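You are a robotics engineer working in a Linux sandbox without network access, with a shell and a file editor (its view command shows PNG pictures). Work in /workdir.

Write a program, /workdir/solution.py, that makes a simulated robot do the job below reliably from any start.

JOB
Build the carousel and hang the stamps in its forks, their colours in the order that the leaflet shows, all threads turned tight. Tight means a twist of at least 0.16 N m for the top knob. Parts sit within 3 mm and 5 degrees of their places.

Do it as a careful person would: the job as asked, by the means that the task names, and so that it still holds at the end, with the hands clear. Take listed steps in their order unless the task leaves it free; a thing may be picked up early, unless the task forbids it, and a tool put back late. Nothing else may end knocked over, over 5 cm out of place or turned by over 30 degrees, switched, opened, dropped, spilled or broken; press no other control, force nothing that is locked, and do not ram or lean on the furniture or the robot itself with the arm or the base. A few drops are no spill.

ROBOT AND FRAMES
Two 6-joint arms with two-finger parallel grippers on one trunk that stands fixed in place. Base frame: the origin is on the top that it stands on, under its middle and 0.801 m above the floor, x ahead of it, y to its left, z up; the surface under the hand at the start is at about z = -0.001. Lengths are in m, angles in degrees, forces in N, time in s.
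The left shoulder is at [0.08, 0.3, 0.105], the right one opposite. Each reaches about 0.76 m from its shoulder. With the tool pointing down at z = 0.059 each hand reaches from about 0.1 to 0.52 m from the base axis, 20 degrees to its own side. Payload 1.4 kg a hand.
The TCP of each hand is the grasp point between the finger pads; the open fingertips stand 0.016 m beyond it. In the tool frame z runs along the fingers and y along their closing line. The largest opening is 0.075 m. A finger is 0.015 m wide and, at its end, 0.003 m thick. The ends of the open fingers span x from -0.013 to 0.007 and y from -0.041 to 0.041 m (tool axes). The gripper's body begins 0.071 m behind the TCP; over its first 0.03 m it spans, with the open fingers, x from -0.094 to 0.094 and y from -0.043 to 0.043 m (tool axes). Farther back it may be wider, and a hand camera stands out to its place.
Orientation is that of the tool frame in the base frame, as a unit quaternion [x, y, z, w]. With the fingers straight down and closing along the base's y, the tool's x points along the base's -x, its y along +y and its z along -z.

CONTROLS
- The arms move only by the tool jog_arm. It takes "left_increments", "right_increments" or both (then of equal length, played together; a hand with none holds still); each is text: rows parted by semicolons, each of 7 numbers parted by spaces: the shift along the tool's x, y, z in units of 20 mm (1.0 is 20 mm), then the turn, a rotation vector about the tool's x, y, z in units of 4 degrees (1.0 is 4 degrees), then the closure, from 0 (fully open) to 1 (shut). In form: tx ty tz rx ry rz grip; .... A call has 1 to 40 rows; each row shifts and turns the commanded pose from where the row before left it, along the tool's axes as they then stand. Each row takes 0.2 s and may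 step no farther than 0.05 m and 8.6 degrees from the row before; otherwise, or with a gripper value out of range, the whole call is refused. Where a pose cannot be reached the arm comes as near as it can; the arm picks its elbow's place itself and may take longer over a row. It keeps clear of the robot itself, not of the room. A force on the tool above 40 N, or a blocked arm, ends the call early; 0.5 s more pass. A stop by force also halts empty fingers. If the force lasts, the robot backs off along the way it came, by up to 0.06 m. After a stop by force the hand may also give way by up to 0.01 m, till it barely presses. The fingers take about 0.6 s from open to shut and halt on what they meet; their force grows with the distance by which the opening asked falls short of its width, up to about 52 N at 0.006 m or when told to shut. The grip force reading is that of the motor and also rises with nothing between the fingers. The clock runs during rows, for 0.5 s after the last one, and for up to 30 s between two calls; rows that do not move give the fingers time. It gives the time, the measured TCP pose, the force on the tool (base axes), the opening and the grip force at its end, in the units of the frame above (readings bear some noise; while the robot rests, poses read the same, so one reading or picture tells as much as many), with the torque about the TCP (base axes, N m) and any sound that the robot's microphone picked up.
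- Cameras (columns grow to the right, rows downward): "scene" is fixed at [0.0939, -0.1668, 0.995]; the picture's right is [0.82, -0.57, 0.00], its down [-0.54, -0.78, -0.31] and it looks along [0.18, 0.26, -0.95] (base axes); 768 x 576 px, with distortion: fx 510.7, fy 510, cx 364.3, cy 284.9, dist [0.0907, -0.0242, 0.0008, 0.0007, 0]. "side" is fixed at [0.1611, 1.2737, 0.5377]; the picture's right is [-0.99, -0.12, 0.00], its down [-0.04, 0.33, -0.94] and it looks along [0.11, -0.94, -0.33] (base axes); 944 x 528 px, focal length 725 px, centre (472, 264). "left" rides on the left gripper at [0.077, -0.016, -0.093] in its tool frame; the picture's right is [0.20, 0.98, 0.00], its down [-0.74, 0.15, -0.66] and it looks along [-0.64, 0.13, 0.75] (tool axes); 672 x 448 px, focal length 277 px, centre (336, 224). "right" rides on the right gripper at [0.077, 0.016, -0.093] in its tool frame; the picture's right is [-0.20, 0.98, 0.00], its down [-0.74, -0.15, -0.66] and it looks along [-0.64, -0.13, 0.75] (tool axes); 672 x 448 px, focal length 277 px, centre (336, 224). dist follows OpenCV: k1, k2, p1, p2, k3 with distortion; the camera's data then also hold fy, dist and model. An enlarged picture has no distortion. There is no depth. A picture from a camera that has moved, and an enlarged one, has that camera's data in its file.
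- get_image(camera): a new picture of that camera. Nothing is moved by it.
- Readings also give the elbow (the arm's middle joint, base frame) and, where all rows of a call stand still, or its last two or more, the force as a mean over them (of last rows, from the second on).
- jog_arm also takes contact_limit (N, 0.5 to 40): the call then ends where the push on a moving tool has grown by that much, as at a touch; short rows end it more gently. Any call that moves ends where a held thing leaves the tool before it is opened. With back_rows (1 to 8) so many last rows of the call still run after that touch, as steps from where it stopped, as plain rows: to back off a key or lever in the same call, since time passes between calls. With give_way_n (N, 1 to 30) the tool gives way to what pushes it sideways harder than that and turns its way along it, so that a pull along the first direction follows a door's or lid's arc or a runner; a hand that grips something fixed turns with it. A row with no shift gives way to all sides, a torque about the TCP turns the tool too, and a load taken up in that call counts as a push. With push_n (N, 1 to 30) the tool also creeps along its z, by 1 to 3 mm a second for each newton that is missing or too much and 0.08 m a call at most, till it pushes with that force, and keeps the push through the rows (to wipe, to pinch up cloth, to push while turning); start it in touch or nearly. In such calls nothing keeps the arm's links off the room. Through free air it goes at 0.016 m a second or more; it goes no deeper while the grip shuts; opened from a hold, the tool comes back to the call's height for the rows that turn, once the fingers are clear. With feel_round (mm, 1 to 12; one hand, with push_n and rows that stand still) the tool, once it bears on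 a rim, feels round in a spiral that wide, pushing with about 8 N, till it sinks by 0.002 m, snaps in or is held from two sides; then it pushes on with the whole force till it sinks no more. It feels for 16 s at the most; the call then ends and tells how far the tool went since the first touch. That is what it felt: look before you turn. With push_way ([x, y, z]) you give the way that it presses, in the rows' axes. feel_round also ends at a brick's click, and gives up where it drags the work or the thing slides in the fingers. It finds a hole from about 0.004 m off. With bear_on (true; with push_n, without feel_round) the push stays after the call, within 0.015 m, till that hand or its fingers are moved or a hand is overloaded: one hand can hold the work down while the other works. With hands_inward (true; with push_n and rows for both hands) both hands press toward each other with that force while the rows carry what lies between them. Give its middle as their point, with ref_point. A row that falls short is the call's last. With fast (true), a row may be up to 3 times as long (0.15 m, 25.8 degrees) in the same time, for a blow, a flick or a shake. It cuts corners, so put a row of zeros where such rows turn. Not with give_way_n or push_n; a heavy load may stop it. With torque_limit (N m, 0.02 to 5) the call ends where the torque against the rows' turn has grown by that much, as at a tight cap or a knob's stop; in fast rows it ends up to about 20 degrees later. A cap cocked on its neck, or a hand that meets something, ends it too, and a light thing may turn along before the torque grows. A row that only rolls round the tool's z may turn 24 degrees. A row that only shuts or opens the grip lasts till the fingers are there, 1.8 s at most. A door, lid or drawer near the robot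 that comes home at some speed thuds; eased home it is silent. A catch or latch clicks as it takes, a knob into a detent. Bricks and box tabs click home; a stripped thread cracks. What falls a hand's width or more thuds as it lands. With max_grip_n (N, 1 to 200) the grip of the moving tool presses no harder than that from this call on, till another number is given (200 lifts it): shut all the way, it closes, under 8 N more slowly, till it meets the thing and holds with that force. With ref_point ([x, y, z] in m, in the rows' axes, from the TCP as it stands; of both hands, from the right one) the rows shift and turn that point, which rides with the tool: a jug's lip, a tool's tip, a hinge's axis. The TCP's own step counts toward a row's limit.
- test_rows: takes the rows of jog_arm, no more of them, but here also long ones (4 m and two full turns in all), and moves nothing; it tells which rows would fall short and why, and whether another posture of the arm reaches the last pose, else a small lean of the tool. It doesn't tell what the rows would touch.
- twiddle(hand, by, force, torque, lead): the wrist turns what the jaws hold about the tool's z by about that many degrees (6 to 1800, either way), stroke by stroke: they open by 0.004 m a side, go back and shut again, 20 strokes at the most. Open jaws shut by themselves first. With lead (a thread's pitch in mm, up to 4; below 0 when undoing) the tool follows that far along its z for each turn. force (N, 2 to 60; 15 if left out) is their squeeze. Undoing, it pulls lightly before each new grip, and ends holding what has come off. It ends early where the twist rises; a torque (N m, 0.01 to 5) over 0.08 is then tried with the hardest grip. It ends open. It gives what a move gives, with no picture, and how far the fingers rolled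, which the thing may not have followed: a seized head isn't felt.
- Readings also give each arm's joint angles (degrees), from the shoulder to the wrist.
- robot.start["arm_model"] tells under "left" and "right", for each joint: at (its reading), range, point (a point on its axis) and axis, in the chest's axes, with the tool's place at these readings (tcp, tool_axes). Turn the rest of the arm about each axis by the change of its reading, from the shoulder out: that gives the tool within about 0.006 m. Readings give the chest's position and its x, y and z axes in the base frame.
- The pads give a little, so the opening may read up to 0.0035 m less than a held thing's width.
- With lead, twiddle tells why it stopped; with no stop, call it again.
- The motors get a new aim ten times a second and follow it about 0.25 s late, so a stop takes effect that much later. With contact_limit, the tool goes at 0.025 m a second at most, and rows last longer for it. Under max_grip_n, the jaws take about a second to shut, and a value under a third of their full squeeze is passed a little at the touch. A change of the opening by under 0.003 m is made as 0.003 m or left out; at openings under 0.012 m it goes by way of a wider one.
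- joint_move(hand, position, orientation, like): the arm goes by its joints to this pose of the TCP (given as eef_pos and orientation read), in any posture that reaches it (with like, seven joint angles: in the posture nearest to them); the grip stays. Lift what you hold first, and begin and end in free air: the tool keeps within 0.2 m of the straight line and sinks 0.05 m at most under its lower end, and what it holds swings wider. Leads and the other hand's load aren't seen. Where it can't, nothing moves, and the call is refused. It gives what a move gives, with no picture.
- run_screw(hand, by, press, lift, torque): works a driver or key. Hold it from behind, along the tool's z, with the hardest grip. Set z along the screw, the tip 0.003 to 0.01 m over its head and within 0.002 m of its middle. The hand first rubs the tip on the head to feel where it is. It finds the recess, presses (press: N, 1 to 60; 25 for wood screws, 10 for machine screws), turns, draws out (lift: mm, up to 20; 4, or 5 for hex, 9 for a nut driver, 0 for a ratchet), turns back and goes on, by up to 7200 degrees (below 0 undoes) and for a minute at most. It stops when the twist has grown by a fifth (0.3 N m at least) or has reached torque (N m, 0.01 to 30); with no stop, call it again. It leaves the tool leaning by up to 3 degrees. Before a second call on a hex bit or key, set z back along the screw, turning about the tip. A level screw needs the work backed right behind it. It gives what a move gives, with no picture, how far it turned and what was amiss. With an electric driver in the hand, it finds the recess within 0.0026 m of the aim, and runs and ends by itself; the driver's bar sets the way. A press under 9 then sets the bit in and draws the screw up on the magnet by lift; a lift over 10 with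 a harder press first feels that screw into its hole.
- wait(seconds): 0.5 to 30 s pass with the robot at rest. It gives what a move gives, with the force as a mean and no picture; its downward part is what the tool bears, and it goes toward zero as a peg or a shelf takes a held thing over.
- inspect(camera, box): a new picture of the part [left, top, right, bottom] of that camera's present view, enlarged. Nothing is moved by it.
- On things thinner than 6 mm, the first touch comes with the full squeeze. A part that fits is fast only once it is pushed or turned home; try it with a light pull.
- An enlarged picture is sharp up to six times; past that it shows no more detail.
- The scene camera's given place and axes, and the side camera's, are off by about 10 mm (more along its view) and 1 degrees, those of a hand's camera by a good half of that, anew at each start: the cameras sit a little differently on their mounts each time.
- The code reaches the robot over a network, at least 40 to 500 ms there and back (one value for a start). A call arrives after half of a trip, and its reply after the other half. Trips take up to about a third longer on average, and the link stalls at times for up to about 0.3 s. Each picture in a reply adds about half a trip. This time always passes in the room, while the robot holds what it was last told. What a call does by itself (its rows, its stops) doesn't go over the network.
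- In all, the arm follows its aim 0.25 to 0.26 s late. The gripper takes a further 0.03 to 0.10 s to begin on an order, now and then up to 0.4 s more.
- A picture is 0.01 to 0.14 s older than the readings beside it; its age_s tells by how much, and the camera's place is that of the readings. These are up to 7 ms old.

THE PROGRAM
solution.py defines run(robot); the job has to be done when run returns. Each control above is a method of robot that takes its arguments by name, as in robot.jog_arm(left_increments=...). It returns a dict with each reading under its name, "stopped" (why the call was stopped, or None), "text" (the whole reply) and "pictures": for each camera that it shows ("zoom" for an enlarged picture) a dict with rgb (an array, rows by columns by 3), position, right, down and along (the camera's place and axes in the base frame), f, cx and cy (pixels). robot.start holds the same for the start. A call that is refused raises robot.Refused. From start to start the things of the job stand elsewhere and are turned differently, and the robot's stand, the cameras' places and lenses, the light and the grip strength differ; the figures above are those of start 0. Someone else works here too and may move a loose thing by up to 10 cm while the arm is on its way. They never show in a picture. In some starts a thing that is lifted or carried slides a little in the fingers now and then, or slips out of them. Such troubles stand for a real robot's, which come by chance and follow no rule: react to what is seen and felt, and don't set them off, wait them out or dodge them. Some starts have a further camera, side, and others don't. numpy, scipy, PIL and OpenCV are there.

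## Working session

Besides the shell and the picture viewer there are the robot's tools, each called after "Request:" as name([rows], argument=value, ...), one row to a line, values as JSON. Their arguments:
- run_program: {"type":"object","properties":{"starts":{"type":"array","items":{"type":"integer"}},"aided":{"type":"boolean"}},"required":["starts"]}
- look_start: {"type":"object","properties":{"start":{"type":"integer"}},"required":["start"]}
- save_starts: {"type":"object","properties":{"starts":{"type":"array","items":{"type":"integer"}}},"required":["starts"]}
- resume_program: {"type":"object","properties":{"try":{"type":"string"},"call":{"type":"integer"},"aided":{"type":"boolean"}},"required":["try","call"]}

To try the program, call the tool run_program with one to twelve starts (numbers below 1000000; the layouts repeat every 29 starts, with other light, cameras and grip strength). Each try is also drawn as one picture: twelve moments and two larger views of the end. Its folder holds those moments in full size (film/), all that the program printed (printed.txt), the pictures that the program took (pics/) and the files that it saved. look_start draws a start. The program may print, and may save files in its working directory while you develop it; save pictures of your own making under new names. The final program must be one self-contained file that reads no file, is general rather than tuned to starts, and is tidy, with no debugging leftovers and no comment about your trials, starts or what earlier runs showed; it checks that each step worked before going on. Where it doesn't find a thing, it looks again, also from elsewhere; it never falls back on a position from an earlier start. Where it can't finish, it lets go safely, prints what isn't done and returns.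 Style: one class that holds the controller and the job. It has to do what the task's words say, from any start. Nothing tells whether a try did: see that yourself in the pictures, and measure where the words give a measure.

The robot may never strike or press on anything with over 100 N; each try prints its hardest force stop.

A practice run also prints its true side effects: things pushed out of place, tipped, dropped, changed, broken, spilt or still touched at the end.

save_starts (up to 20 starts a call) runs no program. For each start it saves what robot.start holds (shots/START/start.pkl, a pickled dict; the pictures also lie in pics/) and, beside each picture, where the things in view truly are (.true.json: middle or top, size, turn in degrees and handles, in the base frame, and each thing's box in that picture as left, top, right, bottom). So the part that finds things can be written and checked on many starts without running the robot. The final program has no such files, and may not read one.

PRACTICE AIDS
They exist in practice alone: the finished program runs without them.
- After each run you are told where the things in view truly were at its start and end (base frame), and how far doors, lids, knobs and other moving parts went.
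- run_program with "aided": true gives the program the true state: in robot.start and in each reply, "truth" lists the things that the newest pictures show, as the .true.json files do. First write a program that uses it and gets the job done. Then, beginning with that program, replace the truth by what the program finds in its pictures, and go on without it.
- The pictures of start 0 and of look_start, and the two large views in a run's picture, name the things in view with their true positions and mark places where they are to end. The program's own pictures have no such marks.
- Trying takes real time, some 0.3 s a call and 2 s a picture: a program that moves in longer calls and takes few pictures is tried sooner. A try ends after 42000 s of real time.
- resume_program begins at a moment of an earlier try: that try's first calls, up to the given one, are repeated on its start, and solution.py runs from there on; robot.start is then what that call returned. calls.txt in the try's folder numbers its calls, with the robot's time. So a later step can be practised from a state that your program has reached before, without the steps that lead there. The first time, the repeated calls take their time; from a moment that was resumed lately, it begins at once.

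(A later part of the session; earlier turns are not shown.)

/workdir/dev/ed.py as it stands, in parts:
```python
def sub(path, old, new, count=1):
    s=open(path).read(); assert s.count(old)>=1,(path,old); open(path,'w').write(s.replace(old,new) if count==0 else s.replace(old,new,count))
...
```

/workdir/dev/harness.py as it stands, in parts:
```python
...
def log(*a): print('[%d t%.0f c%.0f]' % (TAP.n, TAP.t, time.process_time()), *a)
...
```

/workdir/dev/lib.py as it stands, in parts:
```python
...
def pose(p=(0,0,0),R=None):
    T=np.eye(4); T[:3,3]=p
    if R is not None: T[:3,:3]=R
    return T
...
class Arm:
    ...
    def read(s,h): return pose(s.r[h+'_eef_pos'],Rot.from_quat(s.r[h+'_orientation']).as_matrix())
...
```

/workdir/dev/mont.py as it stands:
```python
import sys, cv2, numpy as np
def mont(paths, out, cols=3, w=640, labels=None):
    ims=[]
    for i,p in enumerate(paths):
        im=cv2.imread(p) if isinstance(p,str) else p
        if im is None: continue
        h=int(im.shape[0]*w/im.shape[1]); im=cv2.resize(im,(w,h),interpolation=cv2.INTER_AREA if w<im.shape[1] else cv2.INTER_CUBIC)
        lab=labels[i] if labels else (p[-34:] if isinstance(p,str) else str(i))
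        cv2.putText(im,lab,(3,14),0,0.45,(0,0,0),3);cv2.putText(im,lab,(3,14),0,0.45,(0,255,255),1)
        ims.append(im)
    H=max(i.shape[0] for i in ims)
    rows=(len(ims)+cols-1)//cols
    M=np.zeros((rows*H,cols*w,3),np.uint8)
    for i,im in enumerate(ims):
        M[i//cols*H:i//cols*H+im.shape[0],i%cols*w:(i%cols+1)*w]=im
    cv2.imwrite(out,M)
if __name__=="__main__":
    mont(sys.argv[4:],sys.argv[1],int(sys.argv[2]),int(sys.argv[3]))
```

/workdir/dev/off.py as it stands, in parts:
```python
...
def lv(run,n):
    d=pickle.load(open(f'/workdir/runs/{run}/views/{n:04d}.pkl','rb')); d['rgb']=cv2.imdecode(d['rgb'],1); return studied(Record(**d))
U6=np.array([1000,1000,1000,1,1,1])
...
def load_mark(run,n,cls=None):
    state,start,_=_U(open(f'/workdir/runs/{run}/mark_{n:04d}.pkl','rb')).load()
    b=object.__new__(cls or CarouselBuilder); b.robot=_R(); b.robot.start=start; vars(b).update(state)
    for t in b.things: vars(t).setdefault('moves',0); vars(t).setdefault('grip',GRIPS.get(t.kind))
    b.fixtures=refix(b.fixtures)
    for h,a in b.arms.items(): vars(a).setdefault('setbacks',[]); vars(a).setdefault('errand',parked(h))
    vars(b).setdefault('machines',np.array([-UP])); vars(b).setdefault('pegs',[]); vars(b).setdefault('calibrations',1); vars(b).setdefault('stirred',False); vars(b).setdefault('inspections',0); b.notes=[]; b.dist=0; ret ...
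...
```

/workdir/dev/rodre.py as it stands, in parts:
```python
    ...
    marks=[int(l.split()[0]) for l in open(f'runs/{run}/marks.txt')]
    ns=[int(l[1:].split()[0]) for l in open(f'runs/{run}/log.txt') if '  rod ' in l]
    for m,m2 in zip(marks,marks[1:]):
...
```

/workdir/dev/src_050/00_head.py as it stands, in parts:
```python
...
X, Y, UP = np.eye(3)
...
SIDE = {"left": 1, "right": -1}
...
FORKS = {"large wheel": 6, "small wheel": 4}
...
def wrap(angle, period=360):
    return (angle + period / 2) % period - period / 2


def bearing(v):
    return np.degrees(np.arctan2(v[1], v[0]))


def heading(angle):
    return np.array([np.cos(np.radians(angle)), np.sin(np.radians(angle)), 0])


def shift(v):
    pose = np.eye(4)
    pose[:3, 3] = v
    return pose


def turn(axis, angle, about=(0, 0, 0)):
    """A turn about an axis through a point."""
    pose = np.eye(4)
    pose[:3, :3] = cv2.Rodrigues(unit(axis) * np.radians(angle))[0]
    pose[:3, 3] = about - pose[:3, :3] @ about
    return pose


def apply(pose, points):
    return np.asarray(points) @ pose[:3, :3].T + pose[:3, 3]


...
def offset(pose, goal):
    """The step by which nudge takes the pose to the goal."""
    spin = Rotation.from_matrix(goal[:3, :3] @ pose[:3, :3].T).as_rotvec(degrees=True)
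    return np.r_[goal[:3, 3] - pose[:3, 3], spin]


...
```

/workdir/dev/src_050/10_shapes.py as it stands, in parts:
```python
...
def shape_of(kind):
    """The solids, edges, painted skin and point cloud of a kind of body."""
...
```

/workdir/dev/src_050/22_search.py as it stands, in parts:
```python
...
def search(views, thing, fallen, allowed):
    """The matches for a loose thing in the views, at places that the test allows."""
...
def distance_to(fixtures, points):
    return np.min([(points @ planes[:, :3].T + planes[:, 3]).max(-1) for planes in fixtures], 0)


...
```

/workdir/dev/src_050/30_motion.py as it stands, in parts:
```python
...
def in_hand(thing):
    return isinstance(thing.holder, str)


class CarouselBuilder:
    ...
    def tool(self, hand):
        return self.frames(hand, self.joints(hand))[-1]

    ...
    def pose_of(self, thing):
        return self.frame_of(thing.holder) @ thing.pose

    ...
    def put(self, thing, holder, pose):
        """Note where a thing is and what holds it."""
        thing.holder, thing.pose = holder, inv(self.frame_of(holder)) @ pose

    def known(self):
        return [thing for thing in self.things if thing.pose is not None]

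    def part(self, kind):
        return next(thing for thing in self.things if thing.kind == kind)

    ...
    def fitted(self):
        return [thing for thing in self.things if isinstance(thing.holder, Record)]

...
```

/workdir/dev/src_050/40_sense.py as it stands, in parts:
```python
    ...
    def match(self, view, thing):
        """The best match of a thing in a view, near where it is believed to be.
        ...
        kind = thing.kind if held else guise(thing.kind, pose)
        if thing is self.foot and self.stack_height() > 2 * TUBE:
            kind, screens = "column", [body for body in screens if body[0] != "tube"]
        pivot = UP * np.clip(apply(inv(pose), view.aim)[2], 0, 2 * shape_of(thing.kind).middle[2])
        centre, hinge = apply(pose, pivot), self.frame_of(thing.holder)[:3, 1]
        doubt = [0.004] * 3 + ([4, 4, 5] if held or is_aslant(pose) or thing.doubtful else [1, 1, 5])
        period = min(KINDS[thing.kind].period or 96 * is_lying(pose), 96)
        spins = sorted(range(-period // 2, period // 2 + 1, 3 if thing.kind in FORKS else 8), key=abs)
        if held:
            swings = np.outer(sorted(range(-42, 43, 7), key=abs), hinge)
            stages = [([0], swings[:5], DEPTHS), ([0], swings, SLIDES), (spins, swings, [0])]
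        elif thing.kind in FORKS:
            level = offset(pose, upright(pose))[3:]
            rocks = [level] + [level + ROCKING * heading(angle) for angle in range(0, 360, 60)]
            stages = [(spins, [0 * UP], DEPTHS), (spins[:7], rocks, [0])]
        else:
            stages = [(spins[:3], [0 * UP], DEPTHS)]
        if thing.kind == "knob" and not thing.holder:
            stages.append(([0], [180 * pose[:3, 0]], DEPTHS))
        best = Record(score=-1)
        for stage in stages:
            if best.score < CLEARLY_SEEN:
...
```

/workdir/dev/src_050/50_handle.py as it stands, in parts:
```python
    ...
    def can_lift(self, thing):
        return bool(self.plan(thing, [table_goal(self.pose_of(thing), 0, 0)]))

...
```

```bash
cd /workdir && python - <<'E'
import re,glob,numpy as np
for f in sorted(glob.glob('runs/0[2-5]?_*/log.txt')):
    L=open(f).read().split('\n'); foot=None; last=''; li=0
    for i,l in enumerate(L):
        m=re.search(r'PICK (tube|knob|\w+ wheel) .*place \S+ \[.*\] \[\s*(\S+)\s+(\S+)\s+(\S+)\s*\]',l)
        if m and float(m[4])>20: foot=np.array([float(m[2]),float(m[3])])
        if 'PICK' in l: last=l; li=i
        m=re.search(r'the (.*) slipped',l)
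        if m:
            fd=next((x for x in L[i:] if 'find '+m[1]+' True' in x),'')
            st=next((re.search(r'row \d+',x)[0] for x in L[i-3:i] if 'stopped in row' in x),'inj' if any('inject' in x for x in L[i-3:i]) else '')
            print(f.split('/')[1],m[1],st,i-li,re.findall(r'\[[^t\]]*\]',last)[-2:],'->',fd.split('True')[-1].replace('array',''),'foot',foot)
E
cat > dev/drop.py <<'E'
"""Monte Carlo: which dropped stamps can be lifted"""
exec(open('dev/off.py').read())
import sys
class B(CarouselBuilder):
    def reaches(s,h,j): return True
def state(run,hung):
    for l in open(f'runs/{run}/marks.txt'):
        b=load_mark(run,int(l.split()[0]),B)
        if sum('stamp' in t.kind for t in b.fitted())==hung and any(map(b.load,SIDE)): return b
def drops(b,rng,lo,hi):
    t=next(filter(None,map(b.load,SIDE))); t.holder=None; t.pose=None
    tree=cKDTree(np.vstack([apply(b.pose_of(o),shape_of(o.kind).cloud) for o in b.known()]+b.pegs)); sh=shape_of(t.kind)
    while True:
        r,a,yaw=rng.uniform((lo,50,0),(hi,280,360)); up=rng.random()<0.2
        P=turn(UP,yaw)@(np.eye(4) if up else turn(X,88)); P=shift(b.foot.pose[:3,3]*(1,1,0)+r*heading(a)-apply(P,sh.middle)+(0.034 if up else 0.012)*UP)@P
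        c=apply(P,sh.cloud)
        if tree.query(c)[0].min()>0.002 and distance_to(b.fixtures,c).min()>0 and norm((c-b.foot.pose[:3,3])[:,:2],axis=1).min()>0.058:
            t.pose=P; yield t,r,a,up,wrap(bearing(P[:3,2])-a)
if __name__=='__main__':
  for run in sys.argv[1:]:
    for hung in (4,8):
        b=state(run,hung); g=drops(b,np.random.default_rng(0),0.07,0.19); R=[]
        for _ in range(30):
            t,r,a,up,rel=next(g); R.append((r,b.can_lift(t)))
        R=np.array(R); print(run,hung,[(lo,'%d/%d'%(R[k,1].sum(),k.sum())) for lo in (70,100,130,160) for k in [(R[:,0]*1000>=lo)&(R[:,0]*1000<lo+30)]],flush=True)
E
time (python dev/drop.py 049_start47 049_start50 & python dev/drop.py 049_start51 049_start53; wait)
```

```text
029_start30 large wheel row 4 5 ['[332. -63.  27.]', '[378. 103. 120.]'] ->  foot [378. 103.]
032_start30 large wheel  1 [] ->  (([337.47, -69.88,  28.23]), 10) foot None
034_start58 tube inj 5 ['[205. -77.  67.]', '[373.  95.  29.]'] ->  (([ 226.76, -218.02,   41.24]), 0) foot [373.  95.]
034_start58 small wheel inj 5 ['[ 332. -249.   28.]', '[374.  95. 179.]'] ->  (([ 334.85, -245.31,   16.78]), 0) foot [374.  95.]
034_start58 white stamp inj 5 ['[387. 390.  70.]', '[334.  91. 129.]'] ->  (([362.81, 435.85,  15.31]), 93) foot [375.  97.]
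034_start59 large wheel inj 5 ['[333. -64.  27.]', '[379. 103. 121.]'] ->  (([333.53, -62.62,  31.67]), 10) foot [379. 103.]
034_start59 blue stamp inj 5 ['[307. 347.  69.]', '[344. 166.  45.]'] ->  (([311.93, 348.23,  36.  ]), 1) foot [379. 103.]
034_start59 yellow stamp inj 5 ['[400. 480.  68.]', '[344. 165.  44.]'] ->  (([393.17, 510.98,  17.39]), 83) foot [379. 103.]
034_start59 small wheel inj 5 ['[ 333. -225.   27.]', '[379. 103. 177.]'] ->  (([ 333.72, -228.36,   16.08]), 0) foot [379. 103.]
034_start63 knob inj 6 ['[  62. -148.   22.]', '[ 220. -120.    8.]'] ->  (([  66.89, -130.49,   14.8 ]), 90) foot None
034_start63 tube inj 5 ['[ 204. -183.   67.]', '[274. 166.  23.]'] ->  (([ 104.65, -175.72,   38.25]), 1) foot [274. 166.]
034_start63 tube inj 5 ['[ 106. -172.   63.]', '[274. 166.  59.]'] ->  (([ 106.25, -178.04,   38.53]), 1) foot [274. 166.]
034_start67 tube inj 5 ['[157.  21.  62.]', '[323. 230.  22.]'] ->  (([ 226.31, -130.7 ,   38.86]), 0) foot [323. 230.]
034_start67 blue stamp inj 5 ['[227. 444.  68.]', '[342. 298.  43.]'] ->  (([168.99, 394.54,  19.84]), 108) foot [323. 229.]
034_start67 teal stamp inj 6 ['[219. -23.  26.]', '[160. -80.   8.]'] ->  (([237.73,  -3.91,  13.23]), 93) foot [323. 229.]
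034_start67 green stamp inj 5 ['[235. 604.  67.]', '[254. 208.  43.]'] ->  (([281.56, 544.83,  14.72]), 88) foot [323. 229.]
034_start68 black stamp inj 5 ['[329. 298.  67.]', '[265. 209.  44.]'] ->  (([333.27, 298.31,  34.42]), 1) foot [306. 150.]
035_start64 large wheel inj 5 ['[284. -55.  26.]', '[303. 116. 120.]'] ->  (([284.25, -56.25,  15.48]), 180) foot [303. 116.]
035_start66 tube inj 6 ['[ 171. -357.   23.]', '[129. -74.  17.]'] ->  (([ 223.18, -395.7 ,   38.91]), 0) foot None
035_start66 orange stamp inj 5 ['[399. 260.  67.]', '[309.  43.  45.]'] ->  (([404.53, 261.67,  35.67]), 1) foot [318. -28.]
035_start66 tube inj 5 ['[ 222. -393.   64.]', '[319. -28. 109.]'] ->  (([ 249.82, -361.7 ,   13.92]), 90) foot [319. -28.]
035_start66 white stamp inj 5 ['[431. 391.  20.]', '[313.  20. 130.]'] ->  (([392.61, 370.4 ,  17.98]), 103) foot [319. -29.]
035_start68 tube inj 5 ['[ 223. -163.   61.]', '[305. 149.  24.]'] ->  (([ 224.52, -166.79,   35.63]), 0) foot [305. 149.]
035_start68 large wheel row 5 5 ['[319. -56.  25.]', '[306. 150. 126.]'] ->  (([330.7 , -24.48,  13.33]), 0) foot [306. 150.]
035_start68 white stamp inj 6 ['[402. 482.  71.]', '[290. 188. 129.]'] ->  (([431.13, 362.  ,  15.65]), 98) foot [307. 149.]
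035_start70 large wheel inj 6 ['[306. -88.  24.]', '[352. 107. 122.]'] ->  (([318.66, -10.25,  11.81]), 1) foot [352. 107.]
035_start70 yellow stamp inj 5 ['[370. 465.  72.]', '[369. 178.  43.]'] ->  (([376.97, 465.68,  35.39]), 1) foot [351. 107.]
035_start70 orange stamp inj 5 ['[411. 372.  68.]', '[334. 178.  45.]'] ->  (([414.43, 371.55,  35.73]), 1) foot [351. 107.]
035_start70 white stamp inj 6 ['[420. 445.  71.]', '[322.  93. 129.]'] ->  (([ 166.36, -100.41,   16.82]), 77) foot [351. 108.]
035_start92 orange stamp inj 5 ['[344. 495.  69.]', '[343. 281.  42.]'] ->  (([404.72, 487.45,  14.98]), 97) foot [319. 214.]
035_start92 red stamp inj 5 ['[283. 448.  67.]', '[250. 198.  42.]'] ->  (([369.04, 456.88,  20.81]), 110) foot [319. 214.]
035_start92 purple stamp inj 5 ['[206. 497.  68.]', '[282. 217. 128.]'] ->  (([213.07, 557.67,  13.14]), 93) foot [319. 215.]
035_start92 teal stamp inj 5 ['[209. 355.  67.]', '[291. 196. 128.]'] ->  (([219.15, 411.22,  13.16]), 93) foot [319. 215.]
037_start100 green stamp row 17 51 ['[163. 539.  69.]', '[297. 278.  73.]'] ->  (([382.35, 436.96,  11.3 ]), 88) foot [352. 235.]
044_start87 small wheel  25 ['[ 333. -242.   28.]', '[357. 139. 176.]'] ->  (([207.81, 574.94,  10.6 ]), 0) foot [357. 139.]
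044_start97 small wheel row 6 4 ['[ 319. -219.   25.]', '[306. 150. 177.]'] ->  (([ 321.2 , -217.11,   14.04]), 0) foot [306. 150.]
049_start52 tube row 7 4 ['[ 134. -156.   63.]', '[378.  93.  59.]'] ->  (([ 216.71, -234.45,   39.45]), 0) foot [378.  93.]
051_start28 green stamp row 19 6 ['[158. 409.  67.]', '[254. 125.  43.]'] ->  (([223.6 , 277.74,  11.3 ]), 88) foot [271.  56.]
051_start28 green stamp row 12 6 ['[130. -88.  16.]', '[ 320. -180.    8.]'] ->  (([207.77, -34.71,  15.09]), 97) foot [271.  56.]
051_start57 large wheel row 4 5 ['[ 340. -110.   25.]', '[270.  57. 120.]'] ->  (([338.07, -98.39,  28.33]), 10) foot [270.  57.]
049_start51 4 [(70, '1/1'), (100, '14/14'), (130, '6/6'), (160, '8/9')]
049_start47 4 [(70, '0/1'), (100, '6/10'), (130, '8/8'), (160, '11/11')]
049_start47 8 [(70, '0/1'), (100, '9/11'), (130, '8/8'), (160, '10/10')]
049_start51 8 [(70, '0/1'), (100, '10/14'), (130, '6/6'), (160, '9/9')]
049_start53 4 [(70, '0/1'), (100, '12/15'), (130, '7/7'), (160, '7/7')]
049_start50 4 [(70, '0/1'), (100, '11/15'), (130, '6/7'), (160, '7/7')]
049_start53 8 [(70, '0/1'), (100, '11/13'), (130, '8/8'), (160, '8/8')]
049_start50 8 [(70, '0/1'), (100, '10/14'), (130, '6/7'), (160, '7/8')]
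real	1m30.191s
user	2m28.357s
sys	0m0.583s
```

```bash
cd /workdir && for s in 56 57; do grep INSP runs/051_start$s/log.txt | tail -4 | cut -c1-160; done; grep -h "Looking\|Not done\|built" runs/051_start{54,56,57,73}/log.txt; python - <<'E'
import re,glob,numpy as np
R=[]
for f in glob.glob('runs/0[45]?_*/log.txt'):
    for l in open(f):
        m=re.search(r'INSP (\w+) \[(.*?)\] \[(.*?)\] \[(.*?)\] true r(\S+) yaw (\S+)',l)
        if m: R.append([m[1] in('white','purple','teal','pink'),*map(float,m[2].split()),*map(float,m[3].split()),float(m[5]),float(m[6])])
R=np.array(R)
for k in (0,1):
    A=R[R[:,0]==k]; e=A[:,7]-A[:,1]; y=A[:,8]-A[:,6]
    print(k,len(A),'r err %.2f±%.2f [%.1f %.1f]'%(e.mean(),e.std(),e.min(),e.max()),'yaw err %.2f±%.2f [%.1f %.1f]'%(y.mean(),y.std(),y.min(),y.max()),'true yaw hist',np.bincount(abs(A[:,8]).astype(int)))
E
```

```text
[2266 t2480 c363]  INSP white [-0.5 -0.5 -0.9] [1.  2.1 0.1] [0.73, 0.67, 0.61, 0.64, 0.55, 0.64] true r0.0 yaw -1.0
[2269 t2480 c366]  INSP purple [ 1.3 -1.1 -2.5] [ 1.2  3.3 -1.1] [0.68, 0.66, 0.67, 0.63, 0.67, 0.7] true r0.9 yaw -1.0
[2272 t2480 c369]  INSP teal [ 1.4 -0.9  0.8] [-0.8 -0.8 -3.9] [0.74, 0.69, 0.6, 0.64, 0.79, 0.65] true r1.4 yaw -4.0
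[2275 t2480 c372]  INSP pink [-0.1 -1.2  1. ] [-0.5 -0.4 -6.2] [0.77, 0.73, 0.6, 0.65, 0.71, 0.68] true r0.0 yaw -6.0
[2071 t2527 c357]  INSP white [-0.5 -0.3 -0.1] [0.  0.9 3.4] [0.71, 0.5, 0.64, 0.53, 0.59, 0.66] true r0.1 yaw 4.0
[2074 t2527 c360]  INSP purple [-1.1 -0.6  0.1] [0.6 0.5 1.1] [0.75, 0.55, 0.71, 0.58, 0.75, 0.65] true r-0.7 yaw 1.0
[2077 t2527 c363]  INSP teal [1.1 1.3 0.8] [ 0.7 -0.7 -3.6] [0.61, 0.54, 0.7, 0.62, 0.72, 0.68] true r1.0 yaw -3.0
[2080 t2527 c366]  INSP pink [2.1 0.7 0.5] [ 0.1  0.4 -1.1] [0.65, 0.55, 0.7, 0.61, 0.6, 0.71] true r1.5 yaw -1.0
Looking again: the large wheel did not go over the rod.
Looking again: the large wheel is not seen at the rod.
Looking again: the large wheel is not seen at the rod.
Looking again: the large wheel is not seen at the rod.
Looking again: the large wheel did not stay where it was put.
Looking again: the large wheel did not go over the rod.
The carousel is built and filled.
[1704 t1773 c243] Looking the teal stamp is not where it was
[1855 t1944 c269] Looking the pink stamp is not where it was
Not done: the teal stamp is not surely in its place; the pink stamp is not surely in its place.
Looking again: the large wheel slipped out of the fingers.
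[1523 t1852 c233] Looking the teal stamp is not where it was
[1676 t2046 c260] Looking the white stamp is not where it was
[1809 t2207 c287] Looking the purple stamp is not where it was
Not done: the white stamp is not surely in its place; the pink stamp is not surely in its place.
[1733 t2208 c265] Looking the purple stamp is not where it was
[1900 t2447 c292] Looking the white stamp is not where it was
The carousel is built and filled.
0 199 r err 0.09±0.53 [-3.2 1.3] yaw err 0.00±0.49 [-1.7 1.6] true yaw hist [119  62  14   1   0   0   0   0   0   0   1   0   1   1]
1 76 r err 0.00±0.43 [-0.8 1.3] yaw err -0.09±0.55 [-1.2 1.2] true yaw hist [15 37 15  4  3  1  1]
```

```bash
cd /workdir && grep -v "find .* True\|shows" runs/051_start54/log.txt | awk '/PICK large wheel/{p=1} /stamp/{if(p) exit} p' | cut -c1-170
```

```text
[236 t229 c35] PICK large wheel left cost 3.6 grip 14/16 pick -60/42 place -28/42 [331. -30.  25.] [331. 157. 120.] 0
[242 t242 c36]  see large wheel [0.8] [ 0.5 -3.5  3.  -0.5  0.1 -0.2]
[244 t245 c36]  see large wheel [0.8] [ 0.3 -0.6 -0.4  0.1 -0.1  0.1]
[248 t250 c37]  see large wheel [0.63] [ 2.4 -7.2 -2.6 10.9  8.8 -2.7]
[253 t255 c39]  see large wheel [0.62] [ 1.6  1.6 -0.8  0.2  0.1 -1.5]
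[257 t265 c42]  rod [ -0.5   4.6 221. ] lean 0.5 [0.63, 0.79, 0.51, 0.53]
[263 t271 c45]  rod [ -9.4  -4.9 213.8] lean 2.3 [0.43, 0.75, 0.73, 0.61]
[269 t279 c48]  rod [  6.    0.4 209.5] lean 4.9 [0.68, 0.66, 0.36, 0.61]
[275 t286 c51]  rod [  6.3  18.7 210.1] lean 1.8 [0.69, 0.75, 0.59, 0.68]
[281 t293 c54]  rod [  1.7 -12.6 214.6] lean 0.8 [0.6, 0.7, 0.39, 0.67]
[286 t301 c57]  rod [-13.4  -9.2 212.3] lean 1.3 [0.68, 0.72, 0.49, 0.53]
[292 t308 c61]  rod [ -0.2   0.4 211.4] lean 0.4 [0.6, 0.64, 0.43, 0.54]
[348 t379 c62]  down 199 False [0.3, 0.5, 1.7, 4.9, -0.9, -1.5, 1.2, 4.4, -1.0, -1.0, 1.3, 4.7, -1.0, -1.2, 1.3, 4.4, -0.4, -0.5, 1.6, 5.0, -1.5, -1.6, 0.9, 4.2, -0.6, -1
[350 t379 c66]  rod [  0.8   1.2 204.9] lean 1.4 [0.44, 0.67, 0.42, 0.64]
Looking again: the large wheel did not go over the rod.
[384 t414 c74]  see large wheel [0.42] [10.9  3.3 -0.2  0.  -0.2 -0.5]
[388 t424 c78]  rod [  0.7   0.4 223.4] lean 1.0 [0.46, 0.86, 0.44, 0.67]
[394 t431 c81]  rod [ -1.8   2.9 208.3] lean 1.6 [0.44, 0.91, 0.48, 0.73]
[397 t436 c83]  rod [-26.8 -38.7 218. ] lean 1.1 [0.68, 0.78, 0.7, 0.71]
[401 t443 c87]  rod [ 16.8  -3.6 210.1] lean 2.9 [0.5, 0.52, 0.47, 0.61]
[405 t450 c90]  rod [ -2.8   0.5 211.3] lean 0.6 [0.54, 0.53, 0.38, 0.68]
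[409 t455 c94]  rod [ 14.  -17.8 206.2] lean 1.9 [0.52, 0.54, 0.42, 0.67]
[415 t463 c97]  rod unseen [0.43, 0.35, 0.36, 0.35]
Looking again: the large wheel is not seen at the rod.
[450 t497 c106]  see large wheel [0.44] [ 2.   8.7  0.3 -0.5  0.7 -5.4]
[454 t506 c110]  rod [ -7.6  15.9 224.8] lean 1.8 [0.45, 0.52, 0.45, 0.58]
[459 t514 c114]  rod unseen [0.36, 0.53, 0.38, 0.59]
Looking again: the large wheel is not seen at the rod.
[494 t547 c123]  see large wheel [0.49] [-2.1  2.9 -4.   2.7  0.9 -2.3]
[498 t556 c125]  rod [ -6.3   5.3 217.9] lean 3.3 [0.57, 0.53, 0.81, 0.0]
[501 t560 c128]  rod [  3.5  -1.2 213.5] lean 0.6 [0.56, 0.58, 0.75, 0.0]
[506 t565 c130]  rod [ -1.2  10.2 213.4] lean 1.5 [0.56, 0.48, 0.83, 0.0]
[510 t570 c131]  rod [ -1.9   5.6 208.7] lean 2.6 [0.64, 0.51, 0.78, 0.0]
[516 t574 c133]  rod [ -5.4  12.9 215. ] lean 1.4 [0.61, 0.47, 0.79, 0.0]
[522 t581 c135]  rod [ -0.2   9.6 211. ] lean 1.9 [0.58, 0.44, 0.66, 0.0]
[525 t585 c139]  rod [  0.7  11.9 209. ] lean 1.2 [0.62, 0.43, 0.54, 0.0]
[531 t593 c142]  rod unseen [0.73, 0.4, 0.56, 0.0]
Looking again: the large wheel is not seen at the rod.
[575 t610 c153] PUT DOWN large wheel [158. -38.  39.] 21
[578 t632 c154]  see large wheel [0.65] [-3.8  4.7 -0.8  0.1  9.1  0.9]
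[590 t645 c155]  see large wheel [0.15] [0. 0. 0. 0. 0. 0.]
Looking again: the large wheel did not stay where it was put.
[646 t657 c164] PICK large wheel left cost 4.9 grip 14/16 pick -60/42 place -27/42 [209. -75.  25.] [332. 157. 120.] 0
[651 t682 c165]  see large wheel [0.82] [ 1.1 -3.1  2.7 -0.6  0.1  0.2]
[653 t685 c165]  see large wheel [0.78] [-1.1 -0.9 -0.5  0.1 -0.1 -0.1]
[657 t690 c167]  see large wheel [0.74] [-0.4  0.1  0.5 -0.2 -0.4  7.7]
[660 t697 c168]  see large wheel [0.71] [-0.3  0.2  0.1  0.2  0.2  0.4]
[665 t708 c170]  rod [ -3.9  -2.4 224.6] lean 0.9 [0.76, 0.73, 0.62, 0.66]
[671 t714 c171]  rod [ -0.6   0.7 211. ] lean 0.1 [0.79, 0.77, 0.67, 0.62]
[677 t719 c172]  rod [  0.   -0.5 212. ] lean 0.1 [0.78, 0.76, 0.68, 0.62]
[733 t787 c172]  down 199 False [-0.0, -0.4, 1.1, 3.7, 0.7, 0.1, 1.7, 3.7, -0.2, 0.7, 1.4, 4.1, 0.7, 0.3, 1.5, 3.6, 0.5, 0.1, 1.4, 3.9, 0.5, 0.4, 1.4, 4.0, -0.4, 0.7, 1.3
[735 t787 c173]  rod [  0.3   3.  206.4] lean 0.9 [0.77, 0.75, 0.69, 0.68]
Looking again: the large wheel did not go over the rod.
[769 t818 c180]  see large wheel [0.7] [ 0.  -0.4  0.1  0.1 -0.1  0.3]
[773 t826 c183]  rod [ -5.9   4.3 220. ] lean 1.2 [0.76, 0.67, 0.6, 0.63]
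[778 t832 c185]  rod [  0.8   1.3 211.3] lean 0.3 [0.77, 0.65, 0.6, 0.66]
[781 t835 c187]  rod [ -0.3   0.3 212. ] lean 0.1 [0.77, 0.7, 0.59, 0.68]
[786 t843 c187]  down 199 True [-0.0, -0.3, -0.1, -0.3, 0.7]
[788 t843 c188]  rod [ -0.7  -0.  199.1] lean 0.2 [0.78, 0.77, 0.65, 0.69]
[793 t849 c188]  down 188 True [0.1, 0.0, 0.3, -0.0, 0.5]
[799 t854 c188]  down 121 True [-0.0, 0.2, -0.1, -0.2, 0.3, 0.3]
[802 t858 c189]  onrod [0.8]
```

```bash
cd /workdir && python dev/mont.py dev/m1.png 4 480 $(ls runs/051_start54/ov/* | awk -F'[/_]' '$5==244||$5==248||$5==253||$5==256||$5==257||$5==263||$5==291||$5==292||$5==676||$5==677||$5==734||$5==735'); dev/FT 051_start54 left 243 254; grep "down 199 False" runs/051_start54/log.txt; grep -h " down 199" runs/04[4-9]_*/log.txt runs/051*/log.txt | awk '{print $6, int((NF-6)/4)}' | sort | uniq -c
```

```text
243 t244.6 [0.3249, -0.0099, 0.0381] F[0.1, 0.0, 1.9] T[0.09, 0.08, 0.02] w0.0397 [47.1, 9.7, 0.0, 121.0, 10.1, 81.3, -10.4]
245 t246.6 [0.3327, -0.0249, 0.0182] F[-1.6, 1.0, 2.2] T[0.08, 0.07, 0.01] w0.0397 [47.7, 15.1, 0.0, 119.5, 6.1, 81.3, -10.3]
246 t247.7 [0.3333, -0.025, 0.0184] F[-1.9, 4.2, 0.0] T[-0.1, 0.06, -0.03] w0.0218 [47.7, 15.1, 0.0, 119.3, 6.2, 81.4, -10.4]
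247 t249.7 [0.3327, -0.0238, 0.0539] F[0.2, 0.3, -4.8] T[-0.03, -0.03, 0.01] w0.0218 [47.6, 11.8, 0.0, 114.2, 15.5, 81.5, -10.4]
250 t251.6 [0.3328, -0.0238, 0.0539] F[-0.5, 0.3, -4.2] T[0.0, -0.03, 0.0] w0.0218 [47.6, 11.8, 0.0, 114.2, 15.5, 81.5, -10.4]
252 t255.4 [0.3177, 0.1708, 0.2282] F[2.3, -2.0, 3.6] T[0.06, 0.1, -0.02] w0.0218 [28.8, -30.3, 0.0, 116.0, 42.5, 93.4, -1.2]
[348 t379 c62]  down 199 False [0.3, 0.5, 1.7, 4.9, -0.9, -1.5, 1.2, 4.4, -1.0, -1.0, 1.3, 4.7, -1.0, -1.2, 1.3, 4.4, -0.4, -0.5, 1.6, 5.0, -1.5, -1.6, 0.9, 4.2, -0.6, -1.2, 1.5, 4.5, -1.1, -1.2, 1.1, 4.4, -2.0, -1.6, 1.6, 4.5, -1.7, -1.7, 1.5, 4.6, -1.4, -1.6, 1.0, 4.3, -1.6, -1.5, 1.0, 4.5, -1.8, -1.5, 0.8, 3.8, -1.5, -1.1, 1.9, 5.0]
[733 t787 c172]  down 199 False [-0.0, -0.4, 1.1, 3.7, 0.7, 0.1, 1.7, 3.7, -0.2, 0.7, 1.4, 4.1, 0.7, 0.3, 1.5, 3.6, 0.5, 0.1, 1.4, 3.9, 0.5, 0.4, 1.4, 4.0, -0.4, 0.7, 1.3, 3.8, 0.4, -0.3, 1.6, 3.9, -0.2, 0.4, 1.5, 3.7, 0.1, -0.2, 1.3, 4.0, -0.2, -0.4, 1.2, 3.9, -0.3, -0.5, 1.5, 3.8, -0.3, -0.4, 1.5, 3.8, -0.9, -1.2, 1.1, 3.7]
      2 False 14
    103 True 1
      2 True 2
```

View /workdir/dev/m1.png

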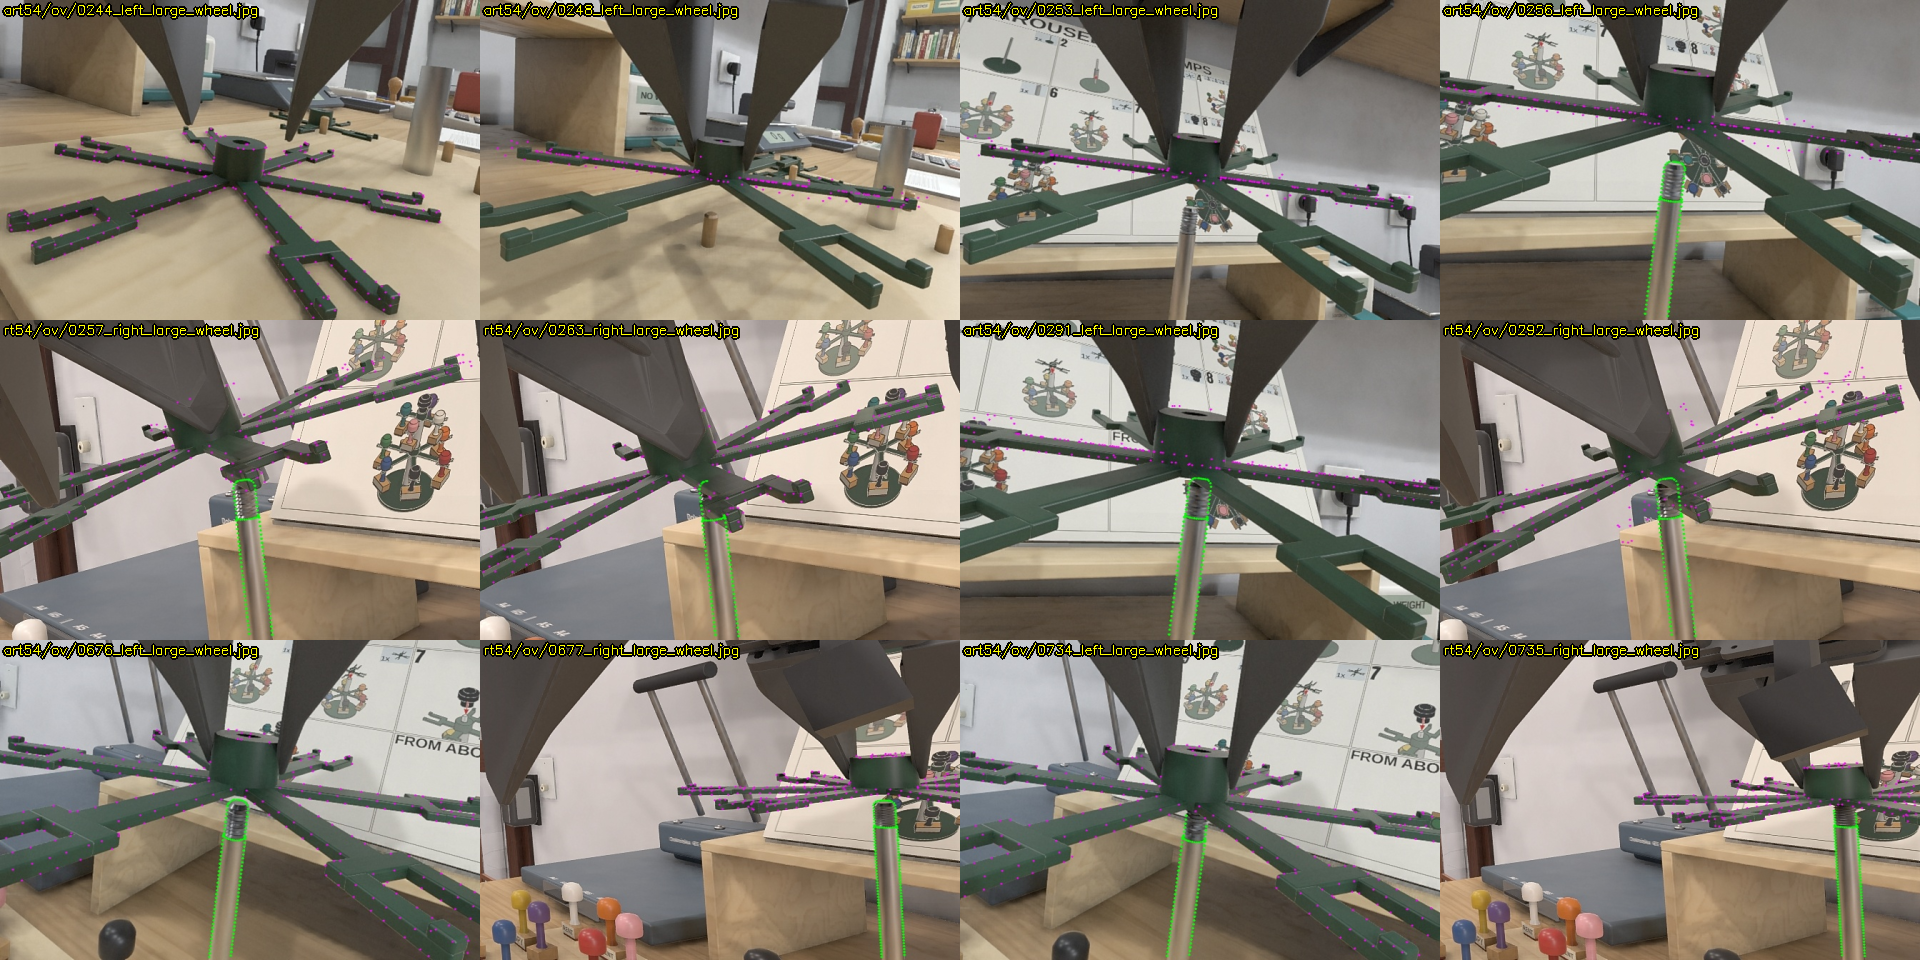

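```bash
cd /workdir && cat dev/ed.py; cat > /tmp/hw.py <<'E'
exec(open('dev/off.py').read())
cv2.setNumThreads(1)
bad=n=0; t0=time.time()
for f in sorted(glob.glob('runs/04[4-9]_*/marks.txt'))[int(sys.argv[1])::2]:
    run=f.split('/')[1]; marks=[int(l.split()[0]) for l in open(f)]
    for l in open(f'runs/{run}/log.txt'):
        m=re.match(r'\[(\d+) .*see (\w+ wheel)',l)
        if m and int(m[1])+1 in marks:
            b=load_mark(run,int(m[1])+1); t=b.part(m[2])
            if not in_hand(t): continue
            v=lv(run,int(m[1])); true=b.pose_of(t); c=apply(true,0.0145*UP)
            for spin,swing in ((-7.5,0),(7.5,0),(5,0),(0,8),(7,-12)):
                b.put(t,t.holder,turn(b.tool(t.holder)[:3,1],swing,c)@turn(UP,spin,c)@true); r=b.match(v,t); e=offset(true,r.pose)*U6; n+=1
                if norm(e[3:])>3: bad+=1; print(run,m[1],m[2],spin,swing,round(r.score,2),e.round(1))
print('bad',bad,'of',n,round(time.time()-t0))
E
python /tmp/hw.py 0 & python /tmp/hw.py 1; wait
```

```text
def sub(path, old, new, count=1):
    s=open(path).read(); assert s.count(old)>=1,(path,old); open(path,'w').write(s.replace(old,new) if count==0 else s.replace(old,new,count))
def between(path, a, b, new):
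    s=open(path).read(); i=s.index(a); j=s.index(b,i) if b else len(s); open(path,'w').write(s[:i]+new+s[j:])
H,S,V,F,C,M,N,P,J=['/workdir/src/'+x+'.py' for x in ('00_head','10_shapes','20_vision','22_search','25_calib','30_motion','40_sense','50_handle','60_job')]
044_start121 324 large wheel -7.5 0 0.47 [ -1.9   2.4   0.2  17.1  12.2 -10.8]
044_start121 324 large wheel 7.5 0 0.56 [ 3.7 -3.7 -4.  18.2 10.8 10.8]
044_start121 324 large wheel 7 -12 0.39 [ -7.6  -3.5  -0.2  16.2  15.4 -11. ]
044_start96 274 large wheel 7 -12 0.43 [-6.5  6.9  2.9 12.6 11.   2. ]
044_start98 292 large wheel 7 -12 0.62 [  7.5 -14.3  -6.4  14.6   7.5   5.9]
045_start122 501 large wheel 7 -12 0.6 [ -0.6   0.5  -1.3  12.9  12.1 -12.4]
045_start124 1061 large wheel -7.5 0 0.64 [ 2.2  2.1 -1.6 16.3  9.3 -5.9]
045_start124 1061 large wheel 7 -12 0.6 [ 1.1 -9.2 -1.5 14.5  7.8 -3.5]
048_start18 651 large wheel 7 -12 0.5 [  5.1 -10.6  -2.1  17.    3.7   6.8]
048_start24 611 large wheel 5 0 0.66 [  4.8 -10.1  -7.   19.5   3.6  11.5]
048_start24 611 large wheel 7 -12 0.49 [-4.2  9.2  3.6 17.2  3.4 10.2]
049_start50 314 large wheel 7 -12 0.6 [ 6.  -7.9 -4.5 13.   9.7 -3.6]
049_start52 1162 large wheel 7 -12 0.6 [-0.6 -6.1 -4.  16.8 -4.8 11.3]
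bad 13 of 100 145
044_start87 364 large wheel 7 -12 0.49 [-3.8  7.4  2.2 19.6  7.7 -2.6]
044_start97 245 large wheel 7 -12 0.49 [ -0.4 -11.9  -5.7  15.8   5.6  -0.7]
045_start116 263 large wheel 7 -12 0.57 [ -1.2   5.2  -0.2  16.4  10.5 -12.7]
045_start125 329 large wheel 7 -12 0.57 [ 0.2  1.3 -1.2 16.   5.  19.4]
048_start21 300 large wheel 5 0 0.64 [ 4.3 -5.  -3.2 13.9  9.   5.2]
048_start21 300 large wheel 7 -12 0.58 [  8.4 -13.5  -6.9  14.8   9.7   6.5]
048_start23 675 large wheel 7 -12 0.59 [ 1.8 -3.6  1.4 -6.6 14.6 -4.4]
049_start47 556 large wheel 7 -12 0.58 [ 6.7 -5.8 -0.7 15.9  2.6 13.9]
049_start51 307 large wheel 7 -12 0.6 [ 0.6 -9.6 -0.9 12.8  7.6 -1.9]
049_start53 707 large wheel 7 -12 0.55 [ 0.8  5.2 -0.  16.9  3.8  8.2]
bad 10 of 105 154
```

```bash
cd /workdir && python - <<'E'
exec(open('dev/ed.py').read())
sub(N,'''        if held:
            swings = np.outer(sorted(range(-42, 43, 7), key=abs), hinge)
            stages''','''        swings = np.outer(sorted(range(-42, 43, 7), key=abs), hinge)
        if thing.kind in FORKS and thing.holder == view.camera:
            stages = [(spins, [swing / 2], [0]) for swing in swings] + [(spins, swings, [0])]
        elif held:
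            stages''')
E
python /tmp/hw.py 0 & python /tmp/hw.py 1; wait
```

```text
bad 0 of 100 103
045_start125 329 large wheel 7 -12 0.57 [ 0.2  1.3 -1.2 16.   5.  19.4]
049_start53 707 large wheel 7 -12 0.55 [ 0.8  5.2 -0.  16.9  3.8  8.2]
bad 2 of 105 119
```

```bash
cd /workdir && cat > /tmp/hw2.py <<'E'
exec(open('dev/off.py').read())
cv2.setNumThreads(1)
_bm=best_match
def best_match(*a):
    r=_bm(*a); print('   ',round(r.score,2),(offset(true,r.pose)*U6).round(1)); return r
for run,n in (('045_start125',329),('049_start53',707)):
    b=load_mark(run,n+1); t=b.part('large wheel'); v=lv(run,n); true=b.pose_of(t); c=apply(true,0.0145*UP)
    for spin,swing in ((0,0),(7,-12)):
        print(run,spin,swing); b.put(t,t.holder,turn(b.tool(t.holder)[:3,1],swing,c)@turn(UP,spin,c)@true); r=b.match(v,t)
E
python /tmp/hw2.py
```

```text
045_start125 0 0
    0.74 [-0. -0. -0. -0.  0. -0.]
045_start125 7 -12
    0.28 [  3.4  -1.7   1.5 -11.   -3.9  -8.2]
    0.26 [ -0.1   0.2   3.7 -13.1  -4.5  -5.9]
    0.31 [ -5.6   4.8   5.1  -9.7   1.  -15.4]
    0.22 [  2.1  -4.7   4.2 -17.   -7.9  -5.2]
    0.34 [ 2.6  0.  -0.1 -5.8  1.2 -9.2]
    0.2 [  7.1  -2.8   0.4 -16.2 -12.6  22.2]
    0.42 [ 1.9  0.2  0.8 -2.3 -0.2  1.8]
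    0.18 [  6.7  -8.3   0.3 -21.2 -10.7  18.4]
    0.43 [-0.8  5.6  0.3  1.5  1.6  3. ]
    0.19 [  3.4  -4.2   4.2 -26.4 -12.1  10.1]
    0.37 [ 3.3  0.1 -2.   4.   2.2  8.4]
    0.2 [  0.4  -6.3  -3.4 -29.9 -13.7  25.2]
    0.32 [-3.6  5.3  2.1  7.8  3.7  7.5]
    0.57 [ 0.2  1.3 -1.2 16.   5.  19.4]
049_start53 0 0
    0.77 [ 0.2 -0.2  0.   0.  -0.   0. ]
049_start53 7 -12
    0.27 [  2.6  -3.    0.9 -11.    1.8 -16.2]
    0.25 [  2.   -5.3   5.3 -14.7  -2.1 -13.1]
    0.33 [-1.   1.9  0.7 -4.7  0.4  3.3]
    0.23 [  2.7  -4.5  -1.1 -14.1  -7.   10.3]
    0.35 [ 3.7 -1.2 -0.3 -5.5  1.6 -8.1]
    0.22 [  5.5  -2.5   2.9 -21.1  -5.7  16. ]
    0.42 [-0.6 -2.8 -2.  -0.7  1.9 -1. ]
    0.21 [  1.2  -2.9  -0.8 -24.4  -8.1  21. ]
    0.39 [ 2.4 -2.3 -1.1  2.8 -1.1  6.3]
    0.21 [  1.3  -6.1   1.6 -28.7  -7.7   5.8]
    0.37 [0.2 1.2 0.1 3.7 1.9 7.3]
    0.2 [  0.7  -1.6   5.1 -34.   -9.7   6.7]
    0.35 [-14.8   5.3   5.9   9.    8.8 -16.6]
    0.55 [ 0.8  5.2 -0.  16.9  3.8  8.2]
```

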